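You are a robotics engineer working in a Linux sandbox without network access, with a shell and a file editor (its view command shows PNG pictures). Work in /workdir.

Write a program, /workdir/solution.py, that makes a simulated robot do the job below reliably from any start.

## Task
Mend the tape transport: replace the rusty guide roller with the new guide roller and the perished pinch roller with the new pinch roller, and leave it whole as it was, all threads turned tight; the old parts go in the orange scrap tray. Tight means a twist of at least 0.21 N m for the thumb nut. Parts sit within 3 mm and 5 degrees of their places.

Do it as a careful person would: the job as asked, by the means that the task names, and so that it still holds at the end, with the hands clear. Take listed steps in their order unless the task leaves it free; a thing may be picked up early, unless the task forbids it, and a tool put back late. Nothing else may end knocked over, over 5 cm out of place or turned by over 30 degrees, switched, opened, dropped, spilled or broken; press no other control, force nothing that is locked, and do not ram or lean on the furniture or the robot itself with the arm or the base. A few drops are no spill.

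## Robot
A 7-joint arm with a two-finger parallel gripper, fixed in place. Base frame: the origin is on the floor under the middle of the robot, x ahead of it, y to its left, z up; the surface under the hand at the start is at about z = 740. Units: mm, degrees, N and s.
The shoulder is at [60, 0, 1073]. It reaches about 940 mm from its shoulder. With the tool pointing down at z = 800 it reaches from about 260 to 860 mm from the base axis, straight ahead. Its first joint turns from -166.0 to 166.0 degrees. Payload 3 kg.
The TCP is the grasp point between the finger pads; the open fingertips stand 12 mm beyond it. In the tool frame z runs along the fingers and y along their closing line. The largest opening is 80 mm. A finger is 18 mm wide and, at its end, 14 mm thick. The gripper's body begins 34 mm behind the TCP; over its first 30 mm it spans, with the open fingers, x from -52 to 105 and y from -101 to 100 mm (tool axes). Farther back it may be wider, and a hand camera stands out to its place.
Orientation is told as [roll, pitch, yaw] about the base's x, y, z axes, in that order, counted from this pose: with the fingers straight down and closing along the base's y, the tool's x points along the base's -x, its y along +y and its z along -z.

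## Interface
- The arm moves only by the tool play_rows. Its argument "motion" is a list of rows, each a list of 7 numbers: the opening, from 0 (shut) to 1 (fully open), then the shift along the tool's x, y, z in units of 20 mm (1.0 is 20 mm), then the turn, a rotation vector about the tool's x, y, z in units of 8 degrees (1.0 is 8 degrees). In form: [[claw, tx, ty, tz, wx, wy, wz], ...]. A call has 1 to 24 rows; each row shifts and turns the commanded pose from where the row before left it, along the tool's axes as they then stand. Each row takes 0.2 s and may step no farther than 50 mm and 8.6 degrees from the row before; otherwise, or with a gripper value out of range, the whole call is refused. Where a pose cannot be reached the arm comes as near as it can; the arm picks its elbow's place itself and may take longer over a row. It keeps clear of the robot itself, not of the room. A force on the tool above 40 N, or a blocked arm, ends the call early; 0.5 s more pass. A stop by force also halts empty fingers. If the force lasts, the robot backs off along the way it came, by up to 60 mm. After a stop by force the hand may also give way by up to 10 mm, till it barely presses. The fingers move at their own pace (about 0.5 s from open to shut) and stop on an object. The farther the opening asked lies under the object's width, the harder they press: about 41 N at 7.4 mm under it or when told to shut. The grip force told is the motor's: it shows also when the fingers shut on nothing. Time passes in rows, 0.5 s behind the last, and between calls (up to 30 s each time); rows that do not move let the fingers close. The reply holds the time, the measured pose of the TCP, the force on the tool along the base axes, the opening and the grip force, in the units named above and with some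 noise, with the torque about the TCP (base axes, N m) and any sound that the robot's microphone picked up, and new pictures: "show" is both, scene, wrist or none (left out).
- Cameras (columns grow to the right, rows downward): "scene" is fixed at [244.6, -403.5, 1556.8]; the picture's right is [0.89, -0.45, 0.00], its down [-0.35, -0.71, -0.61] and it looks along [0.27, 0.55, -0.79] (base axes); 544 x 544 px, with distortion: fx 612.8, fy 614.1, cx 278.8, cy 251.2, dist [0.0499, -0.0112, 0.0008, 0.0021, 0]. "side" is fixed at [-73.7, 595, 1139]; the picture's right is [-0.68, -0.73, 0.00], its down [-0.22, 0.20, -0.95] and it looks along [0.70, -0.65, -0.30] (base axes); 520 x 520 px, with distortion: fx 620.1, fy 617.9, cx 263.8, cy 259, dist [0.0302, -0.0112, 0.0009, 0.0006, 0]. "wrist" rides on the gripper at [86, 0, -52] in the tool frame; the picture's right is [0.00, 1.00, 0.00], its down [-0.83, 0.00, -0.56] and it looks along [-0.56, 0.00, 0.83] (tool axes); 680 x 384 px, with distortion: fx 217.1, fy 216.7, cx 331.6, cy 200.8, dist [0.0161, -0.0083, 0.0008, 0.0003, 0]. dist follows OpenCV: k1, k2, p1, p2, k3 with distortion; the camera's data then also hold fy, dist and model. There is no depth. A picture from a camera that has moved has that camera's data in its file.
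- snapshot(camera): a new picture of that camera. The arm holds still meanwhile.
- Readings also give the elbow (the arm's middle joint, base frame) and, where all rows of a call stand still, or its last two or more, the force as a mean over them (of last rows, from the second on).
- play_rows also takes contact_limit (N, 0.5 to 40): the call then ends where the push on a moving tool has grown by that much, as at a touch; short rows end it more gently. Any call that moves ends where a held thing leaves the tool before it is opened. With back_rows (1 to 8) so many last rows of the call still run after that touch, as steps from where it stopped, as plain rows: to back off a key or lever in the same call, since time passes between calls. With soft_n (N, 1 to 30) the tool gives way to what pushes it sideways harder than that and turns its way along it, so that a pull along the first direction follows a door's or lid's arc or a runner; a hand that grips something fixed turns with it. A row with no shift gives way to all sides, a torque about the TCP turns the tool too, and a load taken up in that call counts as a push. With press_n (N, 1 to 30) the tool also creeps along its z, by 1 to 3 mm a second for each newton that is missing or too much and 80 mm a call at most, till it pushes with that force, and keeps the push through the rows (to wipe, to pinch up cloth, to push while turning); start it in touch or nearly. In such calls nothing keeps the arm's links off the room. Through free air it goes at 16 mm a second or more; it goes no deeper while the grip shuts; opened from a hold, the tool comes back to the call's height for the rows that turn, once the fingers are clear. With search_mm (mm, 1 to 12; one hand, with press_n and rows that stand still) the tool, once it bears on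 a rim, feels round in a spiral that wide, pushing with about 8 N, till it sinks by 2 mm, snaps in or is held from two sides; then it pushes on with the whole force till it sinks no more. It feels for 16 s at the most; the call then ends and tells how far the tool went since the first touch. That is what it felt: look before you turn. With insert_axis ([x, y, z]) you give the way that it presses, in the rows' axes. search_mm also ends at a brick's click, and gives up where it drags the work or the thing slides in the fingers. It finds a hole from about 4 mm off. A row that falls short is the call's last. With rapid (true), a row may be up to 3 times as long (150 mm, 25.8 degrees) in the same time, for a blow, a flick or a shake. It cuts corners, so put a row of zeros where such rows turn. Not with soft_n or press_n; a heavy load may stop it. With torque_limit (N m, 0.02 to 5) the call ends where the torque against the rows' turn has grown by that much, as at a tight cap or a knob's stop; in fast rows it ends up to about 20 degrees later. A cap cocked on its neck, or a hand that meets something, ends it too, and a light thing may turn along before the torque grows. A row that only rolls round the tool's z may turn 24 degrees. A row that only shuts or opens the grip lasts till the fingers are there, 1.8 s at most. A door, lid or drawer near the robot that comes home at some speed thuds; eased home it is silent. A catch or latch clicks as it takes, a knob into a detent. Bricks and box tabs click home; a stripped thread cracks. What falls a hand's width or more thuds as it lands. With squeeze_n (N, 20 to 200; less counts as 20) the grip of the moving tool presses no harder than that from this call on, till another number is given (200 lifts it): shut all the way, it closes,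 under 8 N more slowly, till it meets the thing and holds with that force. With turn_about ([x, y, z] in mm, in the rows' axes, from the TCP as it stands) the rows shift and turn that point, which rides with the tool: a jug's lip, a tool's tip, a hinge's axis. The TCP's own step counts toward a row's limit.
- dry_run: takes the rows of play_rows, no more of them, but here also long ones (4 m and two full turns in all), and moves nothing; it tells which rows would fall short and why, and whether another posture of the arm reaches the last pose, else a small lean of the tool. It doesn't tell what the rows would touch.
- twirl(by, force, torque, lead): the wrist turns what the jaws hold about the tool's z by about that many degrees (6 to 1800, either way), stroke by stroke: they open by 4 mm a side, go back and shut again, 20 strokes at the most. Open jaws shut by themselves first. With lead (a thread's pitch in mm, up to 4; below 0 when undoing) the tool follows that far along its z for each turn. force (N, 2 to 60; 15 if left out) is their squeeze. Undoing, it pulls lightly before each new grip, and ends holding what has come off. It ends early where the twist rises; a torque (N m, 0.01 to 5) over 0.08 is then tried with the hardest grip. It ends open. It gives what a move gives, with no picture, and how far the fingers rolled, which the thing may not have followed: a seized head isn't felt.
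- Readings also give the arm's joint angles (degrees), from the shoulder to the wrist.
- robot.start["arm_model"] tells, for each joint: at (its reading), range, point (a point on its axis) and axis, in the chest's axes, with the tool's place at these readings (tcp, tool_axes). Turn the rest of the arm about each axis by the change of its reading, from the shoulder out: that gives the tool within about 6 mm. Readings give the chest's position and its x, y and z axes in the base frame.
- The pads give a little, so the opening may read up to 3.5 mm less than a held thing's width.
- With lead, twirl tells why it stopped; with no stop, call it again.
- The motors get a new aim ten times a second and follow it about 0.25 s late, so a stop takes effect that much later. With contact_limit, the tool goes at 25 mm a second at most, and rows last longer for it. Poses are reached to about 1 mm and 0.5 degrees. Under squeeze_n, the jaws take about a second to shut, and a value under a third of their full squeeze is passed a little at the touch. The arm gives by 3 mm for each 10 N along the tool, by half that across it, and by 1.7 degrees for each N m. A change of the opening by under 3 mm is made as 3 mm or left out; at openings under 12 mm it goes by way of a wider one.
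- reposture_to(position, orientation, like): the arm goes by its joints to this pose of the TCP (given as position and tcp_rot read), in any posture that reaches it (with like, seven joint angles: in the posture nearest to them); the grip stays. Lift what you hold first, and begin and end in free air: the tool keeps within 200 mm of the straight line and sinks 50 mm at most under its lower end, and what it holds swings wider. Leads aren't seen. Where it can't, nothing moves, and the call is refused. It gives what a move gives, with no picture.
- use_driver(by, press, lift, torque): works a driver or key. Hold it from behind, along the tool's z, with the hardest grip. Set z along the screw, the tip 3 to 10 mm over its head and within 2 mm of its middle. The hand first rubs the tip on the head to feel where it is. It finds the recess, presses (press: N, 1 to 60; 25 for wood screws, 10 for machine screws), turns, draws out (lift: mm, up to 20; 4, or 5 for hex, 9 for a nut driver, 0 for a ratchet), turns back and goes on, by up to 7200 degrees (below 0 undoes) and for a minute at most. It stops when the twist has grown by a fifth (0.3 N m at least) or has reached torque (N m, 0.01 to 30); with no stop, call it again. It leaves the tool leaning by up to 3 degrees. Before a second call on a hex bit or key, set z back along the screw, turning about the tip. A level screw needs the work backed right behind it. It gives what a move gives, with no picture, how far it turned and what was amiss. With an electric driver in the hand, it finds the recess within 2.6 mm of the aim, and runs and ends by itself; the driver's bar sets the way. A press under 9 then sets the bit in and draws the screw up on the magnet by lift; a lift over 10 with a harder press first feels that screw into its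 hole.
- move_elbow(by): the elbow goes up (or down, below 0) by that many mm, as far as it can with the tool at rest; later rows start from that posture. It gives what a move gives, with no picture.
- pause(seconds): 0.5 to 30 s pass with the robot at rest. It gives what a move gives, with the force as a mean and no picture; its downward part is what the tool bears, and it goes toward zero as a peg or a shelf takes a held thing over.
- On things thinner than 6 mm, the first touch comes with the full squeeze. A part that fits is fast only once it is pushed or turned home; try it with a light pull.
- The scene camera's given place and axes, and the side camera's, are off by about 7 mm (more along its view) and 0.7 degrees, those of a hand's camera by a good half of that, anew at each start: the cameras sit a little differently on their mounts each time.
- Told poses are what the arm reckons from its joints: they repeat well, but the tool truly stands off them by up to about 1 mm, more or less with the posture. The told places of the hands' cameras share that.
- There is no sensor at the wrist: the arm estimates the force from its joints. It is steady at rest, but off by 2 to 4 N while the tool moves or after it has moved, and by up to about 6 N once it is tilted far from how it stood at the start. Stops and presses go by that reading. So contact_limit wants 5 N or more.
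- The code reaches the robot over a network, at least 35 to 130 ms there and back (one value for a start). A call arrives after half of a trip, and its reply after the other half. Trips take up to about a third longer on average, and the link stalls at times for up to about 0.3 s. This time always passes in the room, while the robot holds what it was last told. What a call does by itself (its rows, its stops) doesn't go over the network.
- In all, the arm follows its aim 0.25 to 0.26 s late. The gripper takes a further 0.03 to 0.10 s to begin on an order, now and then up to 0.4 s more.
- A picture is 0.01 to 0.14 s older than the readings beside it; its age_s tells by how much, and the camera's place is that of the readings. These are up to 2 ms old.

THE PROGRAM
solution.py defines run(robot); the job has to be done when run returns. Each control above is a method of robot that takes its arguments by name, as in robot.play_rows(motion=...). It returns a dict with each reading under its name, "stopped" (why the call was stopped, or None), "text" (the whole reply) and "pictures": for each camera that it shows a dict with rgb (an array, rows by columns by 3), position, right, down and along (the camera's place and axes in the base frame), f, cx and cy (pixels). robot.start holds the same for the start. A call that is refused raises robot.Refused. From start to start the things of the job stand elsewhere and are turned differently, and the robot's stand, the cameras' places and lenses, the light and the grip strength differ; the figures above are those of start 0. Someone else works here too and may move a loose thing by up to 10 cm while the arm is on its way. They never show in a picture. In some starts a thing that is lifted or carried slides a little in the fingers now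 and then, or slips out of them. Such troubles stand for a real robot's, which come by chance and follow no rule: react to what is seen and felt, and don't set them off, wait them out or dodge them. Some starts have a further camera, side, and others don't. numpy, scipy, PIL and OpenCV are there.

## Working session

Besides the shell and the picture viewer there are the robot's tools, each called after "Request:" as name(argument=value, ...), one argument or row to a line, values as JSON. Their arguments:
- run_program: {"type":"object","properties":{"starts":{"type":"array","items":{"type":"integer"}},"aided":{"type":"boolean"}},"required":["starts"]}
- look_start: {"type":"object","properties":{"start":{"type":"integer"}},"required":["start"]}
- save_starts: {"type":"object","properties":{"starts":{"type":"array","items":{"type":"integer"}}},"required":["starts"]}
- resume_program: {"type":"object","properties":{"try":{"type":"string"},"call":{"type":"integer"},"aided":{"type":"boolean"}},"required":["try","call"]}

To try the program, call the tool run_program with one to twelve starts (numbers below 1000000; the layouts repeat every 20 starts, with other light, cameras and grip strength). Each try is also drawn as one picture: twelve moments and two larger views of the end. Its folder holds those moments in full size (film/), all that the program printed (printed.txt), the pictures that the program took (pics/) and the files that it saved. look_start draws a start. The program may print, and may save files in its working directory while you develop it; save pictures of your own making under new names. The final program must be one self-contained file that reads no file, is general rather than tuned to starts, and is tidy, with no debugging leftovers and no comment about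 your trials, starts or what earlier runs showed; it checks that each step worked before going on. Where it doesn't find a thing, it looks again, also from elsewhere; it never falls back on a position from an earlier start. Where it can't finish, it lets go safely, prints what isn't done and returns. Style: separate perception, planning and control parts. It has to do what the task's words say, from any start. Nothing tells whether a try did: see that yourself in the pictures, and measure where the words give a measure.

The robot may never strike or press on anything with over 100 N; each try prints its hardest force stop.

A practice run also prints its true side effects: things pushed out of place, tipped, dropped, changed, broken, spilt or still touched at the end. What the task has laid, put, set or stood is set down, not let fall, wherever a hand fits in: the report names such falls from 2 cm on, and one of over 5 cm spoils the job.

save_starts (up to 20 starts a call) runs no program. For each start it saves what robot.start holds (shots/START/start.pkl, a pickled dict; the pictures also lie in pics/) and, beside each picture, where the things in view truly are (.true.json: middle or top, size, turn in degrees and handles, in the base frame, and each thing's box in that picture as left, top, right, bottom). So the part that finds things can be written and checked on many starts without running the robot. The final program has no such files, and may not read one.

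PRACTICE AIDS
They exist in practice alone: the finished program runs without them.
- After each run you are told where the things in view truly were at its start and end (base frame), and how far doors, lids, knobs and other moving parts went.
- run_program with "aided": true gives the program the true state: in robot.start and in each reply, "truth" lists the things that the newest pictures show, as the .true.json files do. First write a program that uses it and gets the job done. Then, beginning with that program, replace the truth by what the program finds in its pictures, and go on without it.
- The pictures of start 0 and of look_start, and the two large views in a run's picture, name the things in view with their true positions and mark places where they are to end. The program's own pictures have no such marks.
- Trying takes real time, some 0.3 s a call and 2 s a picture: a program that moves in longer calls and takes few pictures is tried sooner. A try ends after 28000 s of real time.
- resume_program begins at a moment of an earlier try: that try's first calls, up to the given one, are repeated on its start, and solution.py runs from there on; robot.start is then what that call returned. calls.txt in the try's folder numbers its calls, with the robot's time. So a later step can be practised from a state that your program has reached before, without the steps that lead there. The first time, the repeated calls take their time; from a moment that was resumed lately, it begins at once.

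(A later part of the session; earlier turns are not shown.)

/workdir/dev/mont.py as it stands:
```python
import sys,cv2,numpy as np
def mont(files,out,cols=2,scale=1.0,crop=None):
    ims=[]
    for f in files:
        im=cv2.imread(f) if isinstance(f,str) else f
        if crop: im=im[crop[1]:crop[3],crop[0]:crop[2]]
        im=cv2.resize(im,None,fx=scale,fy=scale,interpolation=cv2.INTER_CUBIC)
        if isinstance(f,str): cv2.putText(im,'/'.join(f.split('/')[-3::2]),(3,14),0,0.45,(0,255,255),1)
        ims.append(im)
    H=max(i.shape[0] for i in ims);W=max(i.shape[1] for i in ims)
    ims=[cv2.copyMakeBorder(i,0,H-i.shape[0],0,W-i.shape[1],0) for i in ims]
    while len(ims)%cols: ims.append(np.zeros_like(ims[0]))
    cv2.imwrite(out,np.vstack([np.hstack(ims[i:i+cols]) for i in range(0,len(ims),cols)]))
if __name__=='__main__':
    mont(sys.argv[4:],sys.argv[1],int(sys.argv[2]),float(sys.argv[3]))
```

```bash
cd /workdir; sed -e "s/aim None //; s/stop None//; s/{}//; s/'mean force'//" $(ls -d runs/* | tail -1)/printed.txt | cut -c1-190 | grep -v '^ t' | sed -n '1,22p;45,150p'
```

```text
above t 2.4 aim [501.  50. 874.] pos [501.2, 49.1, 873.7] [0.1, 0.3, -70.1] F [-3.0, 0.1, 0.7] T [-0.07, -0.21, -0.05] w 44.1 0.0  
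at nut t 4.1 aim [501.   50.  821.5] pos [500.6, 50.3, 822.2] [-0.2, -0.2, -70.0] F [-3.9, -3.0, 1.7] T [0.33, -0.35, -0.03] w 44.1 0.0  
  settle t 4.9 aim [501.   50.  821.5] pos [501.1, 50.1, 821.0] [-0.2, -0.2, -70.0] F [-0.9, -1.1, 0.1] T [0.03, 0.0, 0.05] w 44.1 0.1  
  settle t 5.6 aim [501.   50.  821.5] pos [501.2, 49.9, 822.2] [0.2, 0.1, -70.0] F [-2.3, -2.3, 3.0] T [0.15, -0.1, 0.0] w 44.1 0.0  
  settle t 6.4 aim [501.   50.  821.5] pos [501.1, 50.0, 821.2] [0.1, 0.1, -70.0] F [-0.5, -2.7, 1.2] T [0.15, 0.01, 0.0] w 44.1 0.0  
grip t 7.8 pos [501.1, 49.9, 821.3] [0.1, 0.1, -70.0] F [-0.7, -2.6, 1.1] T [0.14, 0.09, -0.02] w 27.0 24.8  {: [-0.5, -2.71, 1.19]}
turn t 10.5 pos [501.5, 49.9, 821.8] [0.0, 0.0, 170.1] F [-0.7, -1.7, 1.2] T [0.1, 0.05, -0.19] w 27.0 24.2  
   TRUTH [('thumb nut', [501.0, 50.0, 815.0], 151.0, 0)]
   TRUTH [('tape transport plate', [535.0, 50.0, 777.0], -90.0, 0)]
grip t 11.6 pos [501.5, 49.9, 821.8] [0.0, 0.0, 170.2] F [-1.2, -1.7, 0.9] T [0.04, 0.02, -0.15] w 39.9 0.0  {: [-1.05, -1.67, 0.89]}
rewind t 14.1 pos [501.4, 49.8, 822.3] [0.2, -0.3, -70.3] F [-1.3, -0.4, -2.0] T [0.07, -0.11, 0.04] w 39.9 0.0  
grip t 15.5 pos [501.1, 50.4, 822.2] [0.2, -0.3, -70.1] F [-3.6, -1.9, -0.3] T [0.28, -0.33, -0.08] w 26.7 23.6  {: [-2.46, -2.17, -0.09]}
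turn t 18.0 pos [501.7, 49.7, 822.9] [-0.1, 0.1, 170.4] F [1.4, -4.9, -0.3] T [0.24, 0.03, -0.07] w 26.7 22.9  
   TRUTH [('thumb nut', [501.0, 50.0, 815.0], 33.0, 0)]
   TRUTH [('tape transport plate', [535.0, 50.0, 777.0], -90.0, 0)]
grip t 19.1 pos [501.6, 50.1, 822.9] [-0.1, 0.1, 170.1] F [-2.4, -3.5, 0.2] T [0.2, -0.18, 0.03] w 39.6 0.1  {: [-1.09, -2.9, -0.06]}
rewind t 21.7 pos [501.2, 50.0, 823.0] [0.3, -0.1, -70.2] F [-1.6, -1.9, 1.5] T [0.14, -0.21, 0.06] w 39.6 0.1  
grip t 23.0 pos [501.1, 50.1, 823.1] [0.2, -0.1, -70.0] F [-2.3, -1.8, 1.5] T [0.18, -0.25, -0.06] w 26.7 24.4  {: [-2.18, -1.78, 1.26]}
turn t 25.7 pos [501.4, 49.7, 823.7] [0.1, 0.0, 170.1] F [-1.3, -2.7, 0.0] T [0.24, -0.01, -0.06] w 26.7 24.4  
   TRUTH [('thumb nut', [501.0, 50.0, 816.0], -87.0, 0)]
   TRUTH [('tape transport plate', [535.0, 50.0, 777.0], -90.0, 0)]
grip t 26.8 pos [501.4, 49.8, 823.6] [0.0, -0.1, 170.2] F [-1.6, -2.3, -0.4] T [0.27, -0.03, -0.03] w 39.6 0.1  {: [-1.56, -2.34, -0.41]}
   TRUTH [('tape transport plate', [535.0, 50.0, 777.0], -90.0, 0)]
grip t 58.2 pos [500.6, 50.3, 827.7] [-0.1, 0.1, 170.2] F [-1.7, -1.4, -2.8] T [0.15, -0.16, -0.09] w 39.6 0.1  {: [-0.44, -2.33, -2.07]}
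rewind t 60.9 pos [501.3, 50.1, 828.4] [0.1, -0.1, -70.3] F [-1.6, 0.0, 1.2] T [-0.04, -0.18, 0.17] w 39.6 0.2  
grip t 62.2 pos [500.8, 50.1, 828.3] [0.0, -0.1, -70.1] F [-1.0, -0.4, 0.6] T [0.04, 0.01, 0.13] w 26.7 24.7  {: [-1.64, 0.1, 1.35]}
turn t 64.8 pos [501.5, 49.9, 829.1] [-0.1, 0.0, 170.6] F [-1.7, -3.9, -0.5] T [0.3, -0.17, -0.01] w 26.7 24.6  
   TRUTH [('thumb nut', [501.0, 50.0, 819.0], 35.0, 0)]
   TRUTH [('tape transport plate', [535.0, 50.0, 777.0], -90.0, 0)]
grip t 65.9 pos [501.6, 49.9, 829.1] [-0.1, 0.0, 169.9] F [-1.7, -0.9, -1.7] T [0.17, -0.13, -0.03] w 39.6 0.1  {: [-1.72, -1.44, -1.51]}
rewind t 68.5 pos [501.4, 50.3, 829.4] [0.1, -0.1, -70.5] F [-2.6, -2.8, 1.8] T [0.37, -0.33, -0.03] w 39.6 0.1  
grip t 69.8 pos [501.0, 50.1, 829.2] [0.0, -0.1, -69.9] F [-2.6, -3.0, 0.3] T [0.26, -0.25, -0.02] w 26.7 24.3  {: [-2.4, -3.24, 0.87]}
turn t 72.4 pos [501.4, 50.1, 829.7] [-0.1, 0.0, 170.2] F [-0.4, -4.3, 0.9] T [0.53, -0.1, 0.03] w 26.7 24.4  
   TRUTH [('thumb nut', [501.0, 50.0, 820.0], -85.0, 0)]
   TRUTH [('tape transport plate', [535.0, 50.0, 777.0], -90.0, 0)]
pull t 73.9 pos [501.3, 50.1, 831.6] [-0.1, 0.0, 169.9] F [-2.8, -3.7, -2.0] T [0.36, -0.35, -0.06] w 26.7 24.1  {: [-2.81, -3.7, -2.04]}
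   TRUTH [('thumb nut', [501.0, 50.0, 822.0], -85.0, 0)]
   TRUTH [('tape transport plate', [535.0, 50.0, 777.0], -90.0, 0)]
back t 75.0 pos [501.2, 50.1, 830.0] [-0.1, 0.0, 169.9] F [-2.6, -2.4, -0.4] T [0.2, -0.34, 0.17] w 26.7 24.6  
grip t 76.1 pos [501.3, 50.1, 830.0] [-0.1, 0.0, 169.9] F [-2.6, -2.4, -0.1] T [0.2, -0.31, 0.16] w 39.6 0.1  {: [-2.58, -2.39, -0.08]}
rewind t 78.7 pos [501.1, 50.1, 830.1] [0.1, -0.1, -70.2] F [-2.3, -1.1, 1.2] T [0.1, -0.2, 0.03] w 39.6 0.1  
grip t 80.0 pos [500.8, 50.1, 830.2] [0.2, -0.1, -70.1] F [-1.3, -2.3, -1.3] T [0.22, -0.14, 0.05] w 26.7 24.2  {: [-1.32, -2.16, 0.28]}
turn t 82.6 pos [501.0, 50.4, 830.9] [0.1, -0.2, 170.1] F [-1.6, -1.4, 0.1] T [0.11, -0.23, -0.01] w 26.7 24.2  
   TRUTH [('thumb nut', [501.0, 50.0, 821.0], 155.0, 0)]
   TRUTH [('tape transport plate', [535.0, 50.0, 777.0], -90.0, 0)]
pull t 84.1 pos [501.0, 50.4, 833.1] [0.1, -0.1, 169.9] F [-1.4, -1.2, -1.6] T [0.19, -0.18, -0.1] w 26.7 24.1  {: [-1.62, -1.22, -1.65]}
   TRUTH [('thumb nut', [501.0, 50.0, 823.0], 154.0, 0)]
   TRUTH [('tape transport plate', [535.0, 50.0, 777.0], -90.0, 0)]
back t 85.2 pos [501.1, 50.2, 831.0] [0.1, -0.1, 169.9] F [-1.2, -2.2, -0.4] T [0.18, -0.21, 0.0] w 26.7 24.4  
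grip t 86.2 pos [501.1, 50.2, 831.0] [0.1, -0.1, 169.9] F [-1.2, -2.1, 0.0] T [0.19, -0.2, 0.01] w 39.6 0.0  {: [-1.35, -2.1, -0.08]}
rewind t 88.7 pos [500.8, 49.3, 831.2] [0.2, -0.2, -70.4] F [-2.7, -1.6, 0.3] T [0.31, -0.17, 0.11] w 39.6 0.0  
grip t 89.9 pos [501.2, 50.4, 831.3] [0.2, -0.2, -69.9] F [-1.4, -2.0, -1.4] T [0.29, -0.11, 0.09] w 26.7 24.9  {: [-2.22, -2.3, -0.77]}
turn t 92.5 pos [501.2, 49.6, 831.8] [0.1, 0.0, 170.3] F [-2.7, -1.9, -0.1] T [0.16, -0.28, 0.13] w 26.7 24.9  
   TRUTH [('thumb nut', [501.0, 50.0, 820.0], 34.0, 0)]
   TRUTH [('tape transport plate', [535.0, 50.0, 777.0], -90.0, 0)]
pull t 94.0 pos [501.3, 49.7, 833.5] [0.1, 0.0, 170.2] F [-2.6, -0.6, -2.9] T [-0.03, -0.26, -0.02] w 26.7 24.4  {: [-2.65, -0.69, -2.64]}
   TRUTH [('thumb nut', [500.0, 50.0, 822.0], 34.0, 0)]
   TRUTH [('tape transport plate', [535.0, 50.0, 777.0], -90.0, 0)]
back t 95.1 pos [501.3, 49.8, 832.4] [0.1, 0.0, 170.2] F [-1.3, -1.5, -1.8] T [0.01, -0.05, -0.04] w 26.7 24.5  
grip t 95.9 pos [501.3, 49.8, 832.5] [0.1, 0.0, 170.2] F [-1.4, -1.5, -1.4] T [0.0, -0.04, -0.03] w 39.6 0.0  {: [-1.39, -1.5, -1.43]}
rewind t 98.5 pos [500.9, 50.4, 832.3] [0.1, -0.1, -70.2] F [-0.6, -1.9, -0.1] T [0.2, -0.13, 0.12] w 39.6 0.1  
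grip t 99.9 pos [500.9, 50.5, 832.3] [0.1, -0.1, -70.1] F [0.1, -1.8, -0.5] T [0.14, -0.05, 0.15] w 26.7 24.1  {: [0.07, -1.71, -0.48]}
turn t 102.5 pos [501.3, 49.9, 832.3] [-0.2, 0.1, 170.3] F [-2.2, -1.7, -0.5] T [0.17, -0.17, -0.03] w 26.7 24.6  
   TRUTH [('thumb nut', [501.0, 50.0, 820.0], -85.0, 0)]
   TRUTH [('tape transport plate', [535.0, 50.0, 777.0], -90.0, 0)]
pull t 104.0 pos [501.4, 50.0, 834.4] [-0.2, 0.1, 170.1] F [-1.2, -1.4, -0.6] T [0.14, -0.1, -0.03] w 26.7 25.0  {: [-1.18, -1.41, -0.46]}
   TRUTH [('thumb nut', [501.0, 50.0, 822.0], -86.0, 0)]
   TRUTH [('tape transport plate', [535.0, 50.0, 777.0], -90.0, 0)]
back t 105.1 pos [501.3, 49.9, 833.4] [-0.2, 0.1, 170.1] F [-1.9, -3.0, -1.0] T [0.3, -0.18, -0.04] w 26.7 24.3  
lift t 106.7 aim [501.3  49.9 848.4] pos [501.3, 49.8, 848.3] [-0.2, 0.1, 170.1] F [-1.2, -0.9, -0.7] T [0.13, -0.18, -0.13] w 26.7 24.4  
   TRUTH [('tape transport plate', [535.0, 50.0, 777.0], -90.0, 0)]
setdown t 117.0 aim [400. -60. 750.] pos [400.0, -60.0, 758.9] [0.3, 0.2, 0.2] F [-0.8, -1.0, 1.4] T [-0.02, -0.19, 0.17] w 26.7 24.3 stop stopped in row 3: the force on the tool changed by 
grip t 118.6 pos [400.0, -60.1, 758.9] [0.3, 0.2, 0.2] F [-0.7, -1.0, 0.9] T [0.0, -0.17, 0.19] w 47.7 0.1  {: [-0.78, -1.02, 1.0]}
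   TRUTH [('thumb nut', [400.0, -60.0, 747.0], 105.0, 0)]
at bridge t 124.8 aim [501.  50. 810.] pos [501.1, 50.1, 809.8] [-0.2, 0.0, 89.7] F [-3.5, -2.5, 2.5] T [0.18, -0.35, 0.22] w 35.7 0.0  
  settle t 125.6 aim [501.  50. 810.] pos [500.9, 50.2, 809.9] [-0.2, 0.0, 90.2] F [-1.7, -1.7, 0.8] T [0.13, -0.09, 0.22] w 35.7 0.1  
  settle t 126.3 aim [501.  50. 810.] pos [500.8, 50.3, 809.7] [0.3, -0.2, 90.2] F [-1.2, -1.8, 0.0] T [0.16, -0.12, 0.06] w 35.7 0.0  
  settle t 127.1 aim [501.  50. 810.] pos [501.0, 50.1, 809.9] [-0.2, 0.0, 89.7] F [-1.9, -1.6, 1.0] T [0.17, -0.21, 0.08] w 35.7 0.0  
grip t 128.1 pos [501.1, 49.9, 809.8] [-0.2, 0.0, 89.7] F [-1.8, -1.6, 1.2] T [0.17, -0.18, 0.07] w 17.4 40.9  {: [-1.78, -1.64, 1.16]}
lift t 130.1 aim [501.  50. 830.] pos [500.5, 49.7, 830.6] [-0.2, 0.0, 89.7] F [-2.7, -2.8, -1.9] T [0.38, -0.29, -0.17] w 17.4 41.6  
   TRUTH [('roller bridge', [500.0, 50.0, 823.0], -90.0, 0)]
setdown t 135.0 aim [400.  50. 749.] pos [400.5, 49.8, 772.7] [-0.5, 0.0, 90.5] F [-1.1, -2.8, 0.3] T [0.27, -0.07, 0.15] w 17.4 40.8 stop stopped in row 8: the force on the tool passed its 
grip t 136.5 pos [400.5, 50.1, 772.9] [-0.5, 0.0, 90.5] F [-2.2, -0.2, -1.4] T [0.01, -0.15, 0.06] w 39.6 0.0  {: [-2.09, -0.31, -1.41]}
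   TRUTH [('roller bridge', [400.0, 50.0, 744.0], -89.0, 0)]
at roller t 140.6 aim [501.  96. 795.] pos [500.1, 95.6, 795.2] [-0.2, -0.1, 90.0] F [-1.2, -1.0, 1.4] T [-0.04, -0.04, -0.05] w 51.6 0.0  
  settle t 141.4 aim [501.  96. 795.] pos [501.6, 96.2, 794.6] [0.3, -0.4, 90.0] F [-2.7, -0.9, 1.2] T [0.06, -0.21, -0.1] w 51.6 0.1  
  settle t 142.2 aim [501.  96. 795.] pos [501.0, 95.9, 795.7] [-0.2, -0.1, 90.0] F [-3.6, -2.4, -0.1] T [0.15, -0.35, -0.14] w 51.6 0.0  
  settle t 143.0 aim [501.  96. 795.] pos [501.0, 95.8, 794.3] [0.0, 0.3, 90.0] F [-1.4, -2.4, -0.9] T [0.13, -0.13, 0.04] w 51.6 0.2  
grip t 144.0 pos [501.0, 95.8, 794.4] [0.0, 0.3, 90.0] F [-2.3, -2.2, 0.1] T [0.15, -0.26, 0.02] w 29.7 40.5  {: [-2.2, -2.25, 0.13]}
lift t 147.9 aim [501.  96. 840.] pos [500.6, 95.9, 840.6] [0.1, 0.3, 90.0] F [-1.5, -2.1, -0.2] T [0.3, -0.12, -0.12] w 29.7 40.9  
setdown t 155.9 aim [ 528. -170.  760.] pos [528.8, -169.9, 764.3] [0.1, 0.1, -0.1] F [-2.1, -3.8, 3.1] T [0.41, -0.26, 0.09] w 29.7 41.2 stop stopped in row 15: the force on the tool change
grip t 157.4 pos [528.9, -169.9, 764.3] [0.1, 0.1, -0.1] F [-2.0, -3.9, 3.1] T [0.41, -0.28, 0.09] w 47.7 0.1  {: [-2.05, -3.84, 3.05]}
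at roller t 164.5 aim [501.   4. 795.] pos [501.1, 3.8, 795.8] [-0.1, 0.3, 135.0] F [-2.6, -2.7, 0.9] T [0.19, -0.16, 0.04] w 59.7 0.0  
  settle t 165.2 aim [501.   4. 795.] pos [501.1, 4.5, 794.8] [0.1, -0.2, 135.1] F [-1.7, -0.3, 1.6] T [-0.1, -0.04, 0.0] w 59.7 0.0  
  settle t 166.0 aim [501.   4. 795.] pos [501.2, 4.2, 795.0] [0.0, -0.2, 135.0] F [-1.6, -0.2, 1.7] T [-0.11, -0.04, 0.01] w 59.7 0.1  
  settle t 166.7 aim [501.   4. 795.] pos [501.2, 3.7, 795.1] [-0.1, 0.3, 135.0] F [-2.6, 0.2, 0.6] T [-0.16, -0.21, -0.01] w 59.7 0.1  
grip t 168.3 pos [501.2, 3.6, 795.1] [-0.1, 0.3, 135.0] F [-2.6, 0.1, 0.7] T [-0.15, -0.2, -0.02] w 39.3 40.6  {: [-2.6, 0.11, 0.64]}
lift t 171.9 aim [501.   4. 840.] pos [500.1, 3.9, 839.9] [0.0, -0.2, 135.0] F [-1.0, -1.1, -2.6] T [0.18, -0.14, -0.06] w 39.3 41.4  
setdown t 179.0 aim [ 528. -215.  760.] pos [529.8, -215.5, 779.7] [0.4, -0.1, 0.0] F [-4.3, -1.3, 3.4] T [0.27, -0.36, 0.07] w 39.3 40.7 stop stopped in row 5: the force on the tool changed
grip t 181.4 pos [529.7, -215.3, 779.9] [0.3, 0.0, 0.0] F [-4.5, -2.6, 0.6] T [0.17, -0.36, 0.08] w 56.1 0.1  {: [-4.42, -2.43, 0.77]}
```

```bash
cd /workdir; python3 - <<'E'
import sys; sys.path.insert(0,'dev')
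import cv2,glob,pickle,numpy as np
from mont import mont
L=pickle.load(open('runs/005_start0/log.pkl','rb'))
for i,l in enumerate(L): print(i,l['cam'],l['position'],l['tcp_rot'],end=' | ')
g=lambda i:cv2.rotate(L[i]['pic']['rgb'][:,:,::-1].copy(),cv2.ROTATE_180)
W=[i for i,l in enumerate(L) if l['cam']=='wrist']
n=len(L)
mont([g(i) for i in (n-1,n-2,n-3,n-4,14,21)],'/tmp/a.png',2,2,crop=(140,10,540,290))
S=[i for i,l in enumerate(L) if l['cam']=='side']
mont([L[i]['pic']['rgb'][:,:,::-1].copy() for i in (S[0],S[1],S[2],S[-1])],'/tmp/b.png',2,2.2,crop=(150,80,480,400))
E
```

```text
0 side [501.1, 50.0, 821.2] [0.1, 0.1, -70.0] | 1 wrist [501.3, 49.8, 848.3] [-0.2, 0.1, 170.1] | 2 side [501.3, 49.8, 848.3] [-0.2, 0.1, 170.1] | 3 wrist [399.0, -59.0, 845.9] [-0.2, 0.0, -0.4] | 4 side [399.0, -59.0, 845.9] [-0.2, 0.0, -0.4] | 5 wrist [399.6, -59.4, 860.4] [0.3, 0.0, 0.2] | 6 wrist [501.0, 50.1, 809.9] [-0.2, 0.0, 89.7] | 7 wrist [501.1, 49.9, 809.8] [-0.2, 0.0, 89.7] | 8 wrist [500.5, 49.7, 830.6] [-0.2, 0.0, 89.7] | 9 side [500.5, 49.7, 830.6] [-0.2, 0.0, 89.7] | 10 wrist [400.1, 50.1, 860.1] [-0.6, -0.1, 90.5] | 11 wrist [501.4, 96.6, 849.6] [0.2, 0.4, 89.9] | 12 wrist [501.0, 95.8, 794.3] [0.0, 0.3, 90.0] | 13 wrist [501.0, 95.8, 794.4] [0.0, 0.3, 90.0] | 14 wrist [500.6, 95.9, 840.6] [0.1, 0.3, 90.0] | 15 side [500.6, 95.9, 840.6] [0.1, 0.3, 90.0] | 16 wrist [528.3, -170.0, 838.4] [0.1, 0.1, 0.3] | 17 wrist [526.5, -170.2, 859.8] [0.1, 0.0, 0.0] | 18 wrist [502.5, 4.5, 849.8] [0.0, -0.1, 134.8] | 19 wrist [501.2, 3.7, 795.1] [-0.1, 0.3, 135.0] | 20 wrist [501.2, 3.6, 795.1] [-0.1, 0.3, 135.0] | 21 wrist [500.1, 3.9, 839.9] [0.0, -0.2, 135.0] | 22 side [500.1, 3.9, 839.9] [0.0, -0.2, 135.0] | 23 wrist [528.0, -215.6, 840.3] [-0.1, -0.1, 0.3] | 24 wrist [525.9, -214.2, 858.6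] [-0.2, 0.1, -0.4] | 25 wrist [501.6, 50.2, 850.3] [0.1, -0.2, -0.2] | 26 side [501.6, 50.2, 850.3] [0.1, -0.2, -0.2] | 27 wrist [539.4, 50.3, 850.1] [-0.1, 0.3, 0.4] | 28 wrist [501.3, 50.7, 829.9] [-0.3, 0.2, 90.0] | 29 wrist [500.4, 49.4, 829.5] [-0.1, -0.3, 170.1] | 30 wrist [469.1, 50.1, 800.1] [0.3, -17.7, 0.5] | 
```

View /tmp/a.png

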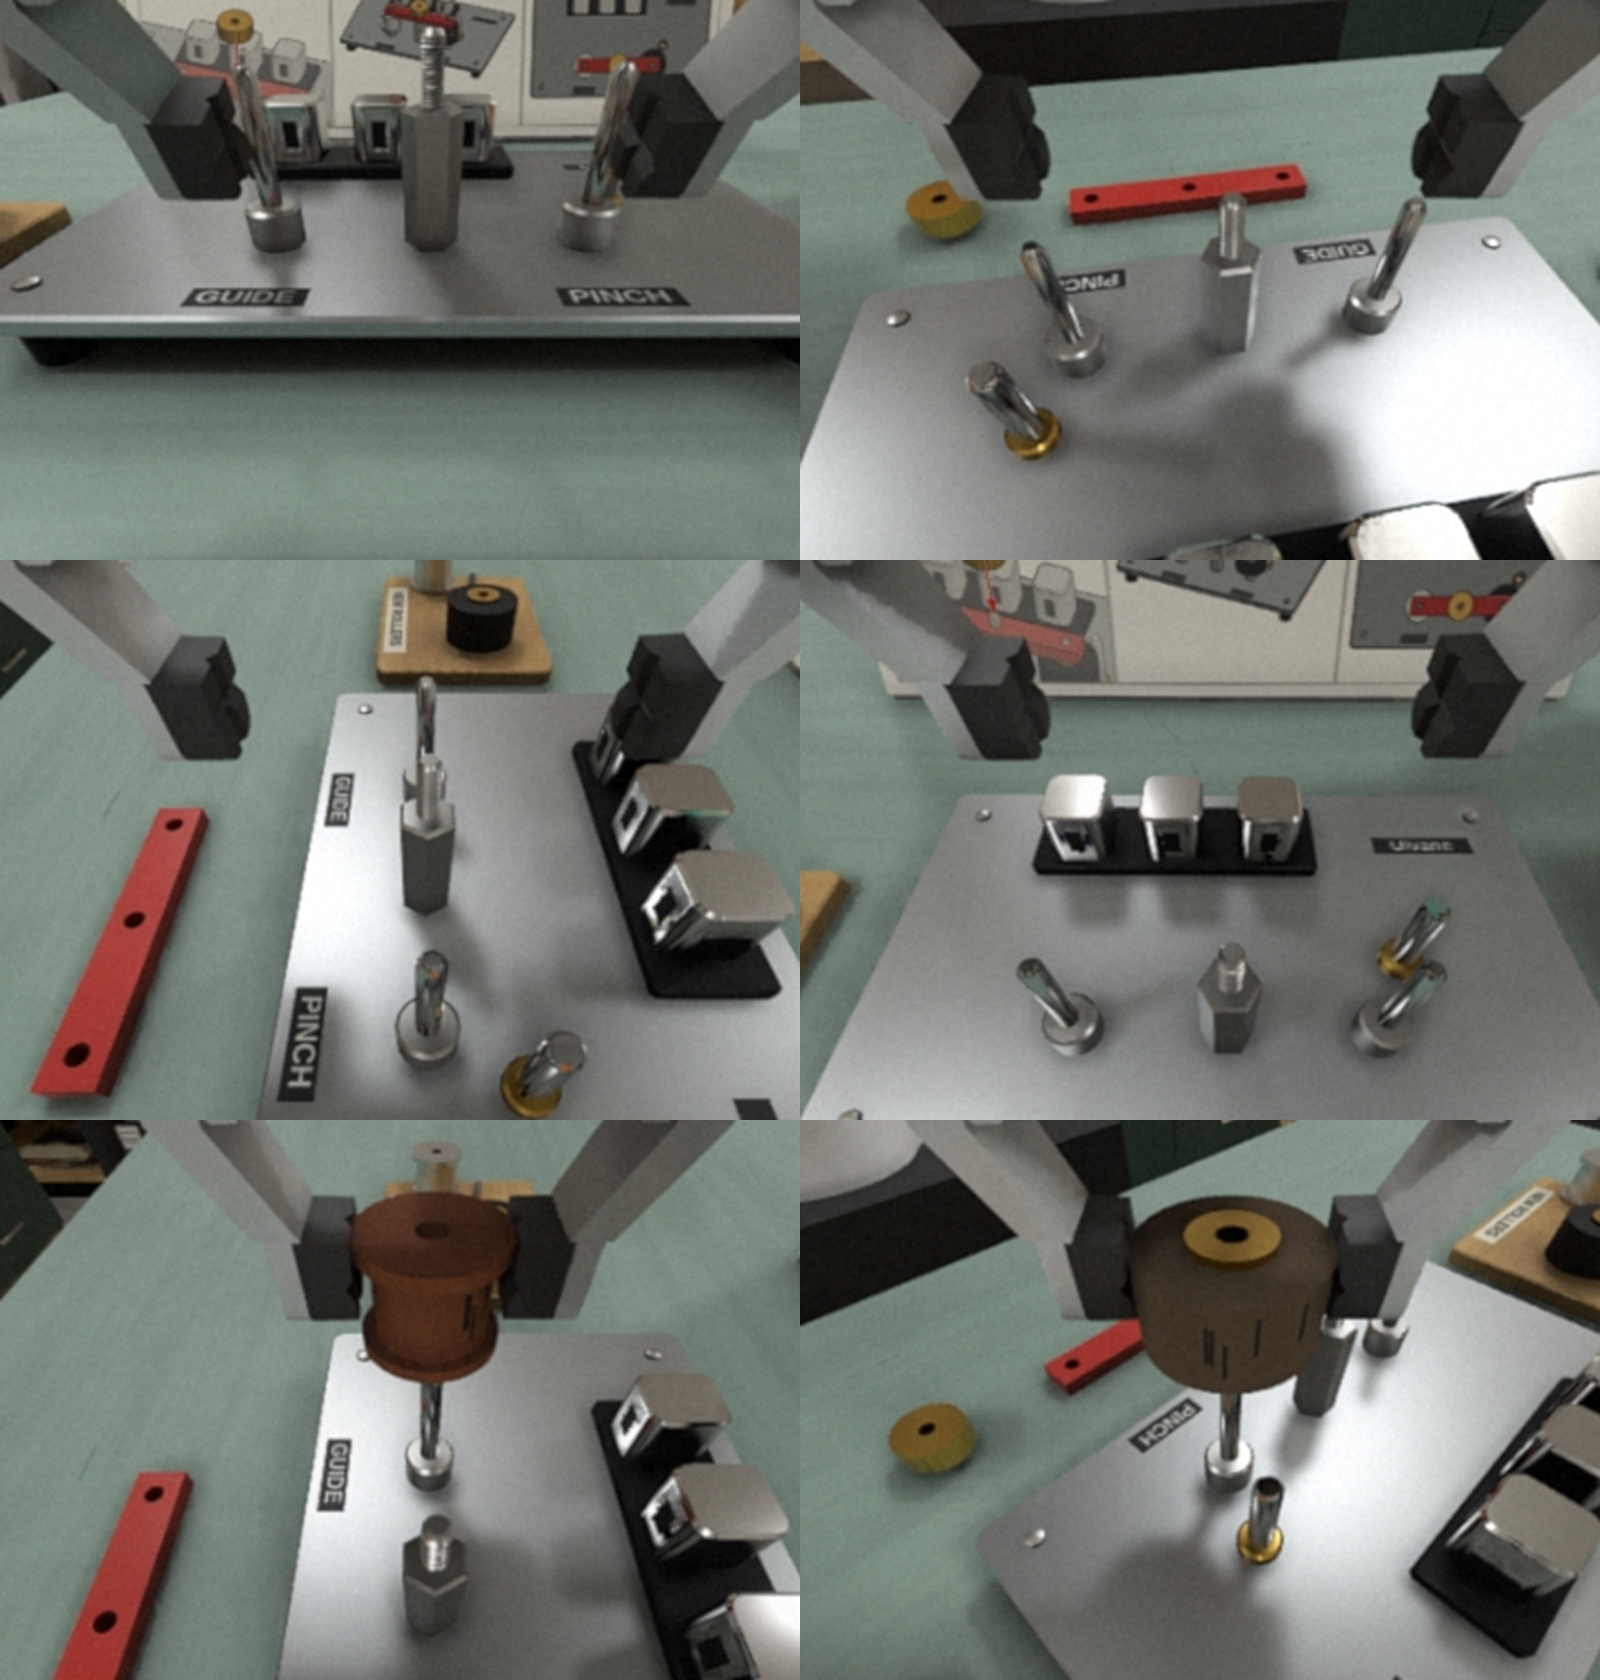

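View /tmp/b.png

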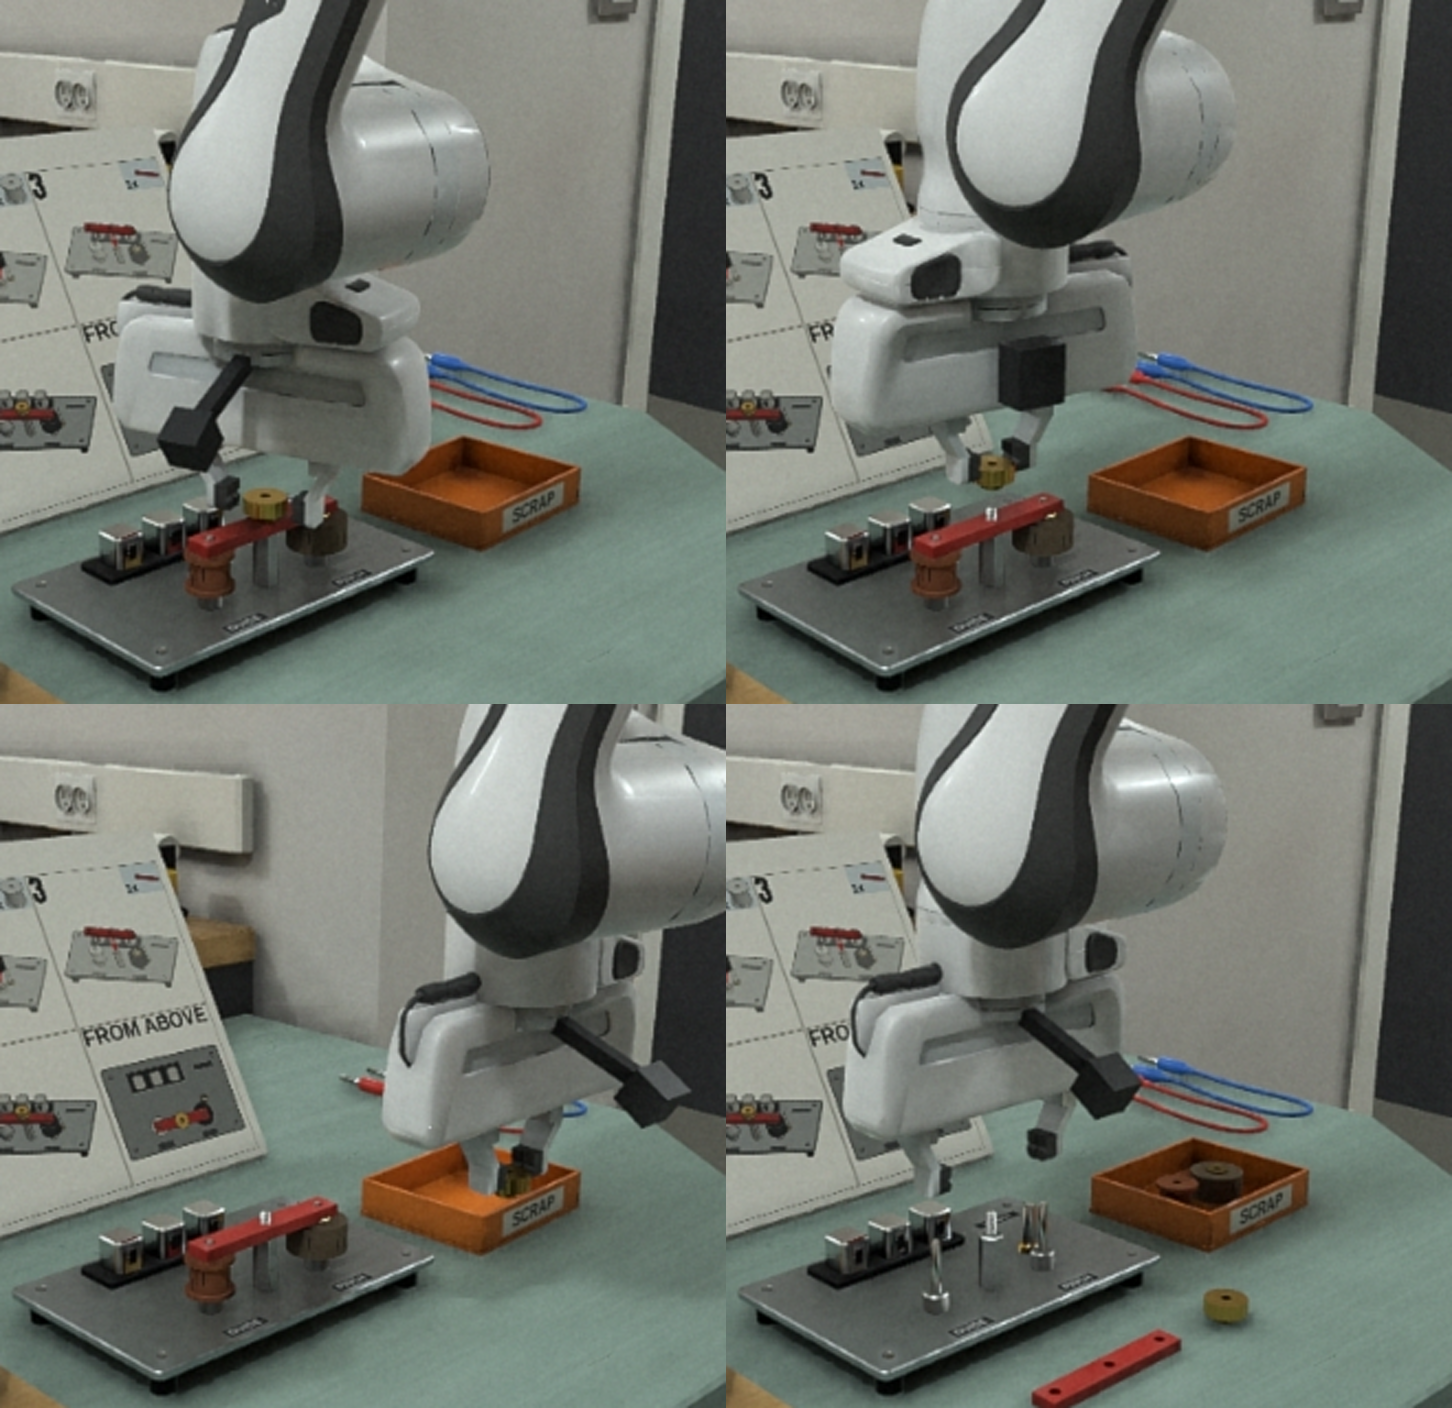

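```bash
cd /workdir; cat > dev/geo0.py <<'E'
import numpy as np,cv2,pickle
from scipy.spatial.transform import Rotation as Rot
def camR(p): return np.array([p['right'],p['down'],p['along']]).T
def proj(p,P,corr=np.zeros(6)):
    R=camR(p); t=p['position']+R@corr[:3]; R=R@Rot.from_rotvec(corr[3:],degrees=True).as_matrix()
    q=(P-t)@R; z=np.maximum(q[...,2],1); x=q[...,0]/z;y=q[...,1]/z
    k1,k2,p1,p2,k3=p['dist']; r2=np.minimum(x*x+y*y,4); k=1+k1*r2+k2*r2*r2
    return np.stack([p['f']*(x*k+2*p1*x*y+p2*(r2+2*x*x))+p['cx'],p['fy']*(y*k+p1*(r2+2*y*y)+2*p2*x*y)+p['cy']],-1)
def rect(p,c,yaw,z,corr=np.zeros(6),s=5,W=130,H=85):
    X,Y=np.meshgrid(np.arange(-W,W,1/s),-np.arange(-H,H,1/s))
    a=np.radians(yaw)
    P=np.stack([c[0]+X*np.cos(a)-Y*np.sin(a),c[1]+X*np.sin(a)+Y*np.cos(a),0*X+z],-1)
    uv=proj(p,P,corr).astype(np.float32)
    return cv2.remap(p['rgb'][:,:,::-1].copy(),uv[...,0],uv[...,1],cv2.INTER_CUBIC)
def grid(im,s=5,W=130,H=85,d=10):
    for x in range(-W+W%d,W,d):
        for y in range(-H+H%d,H,d): cv2.circle(im,(int((x+W)*s),int((H-y)*s)),1,(0,0,255),-1)
    for x in range(-W+W%20,W,20): cv2.putText(im,str(x),(int((x+W)*s)-10,10),0,0.4,(0,255,255),1)
    for y in range(-H+H%20,H,20): cv2.putText(im,str(y),(0,int((H-y)*s)+4),0,0.4,(0,255,255),1)
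    return im
E
python3 - <<'E'
import sys; sys.path.insert(0,'dev')
from geo0 import *
L=pickle.load(open('runs/005_start0/log.pkl','rb'))
cv2.imwrite('/tmp/a.png',np.vstack([grid(rect(L[i]['pic'],(535,50),-90,762)) for i in (27,29)]))
E
```

```text
(no output)
```

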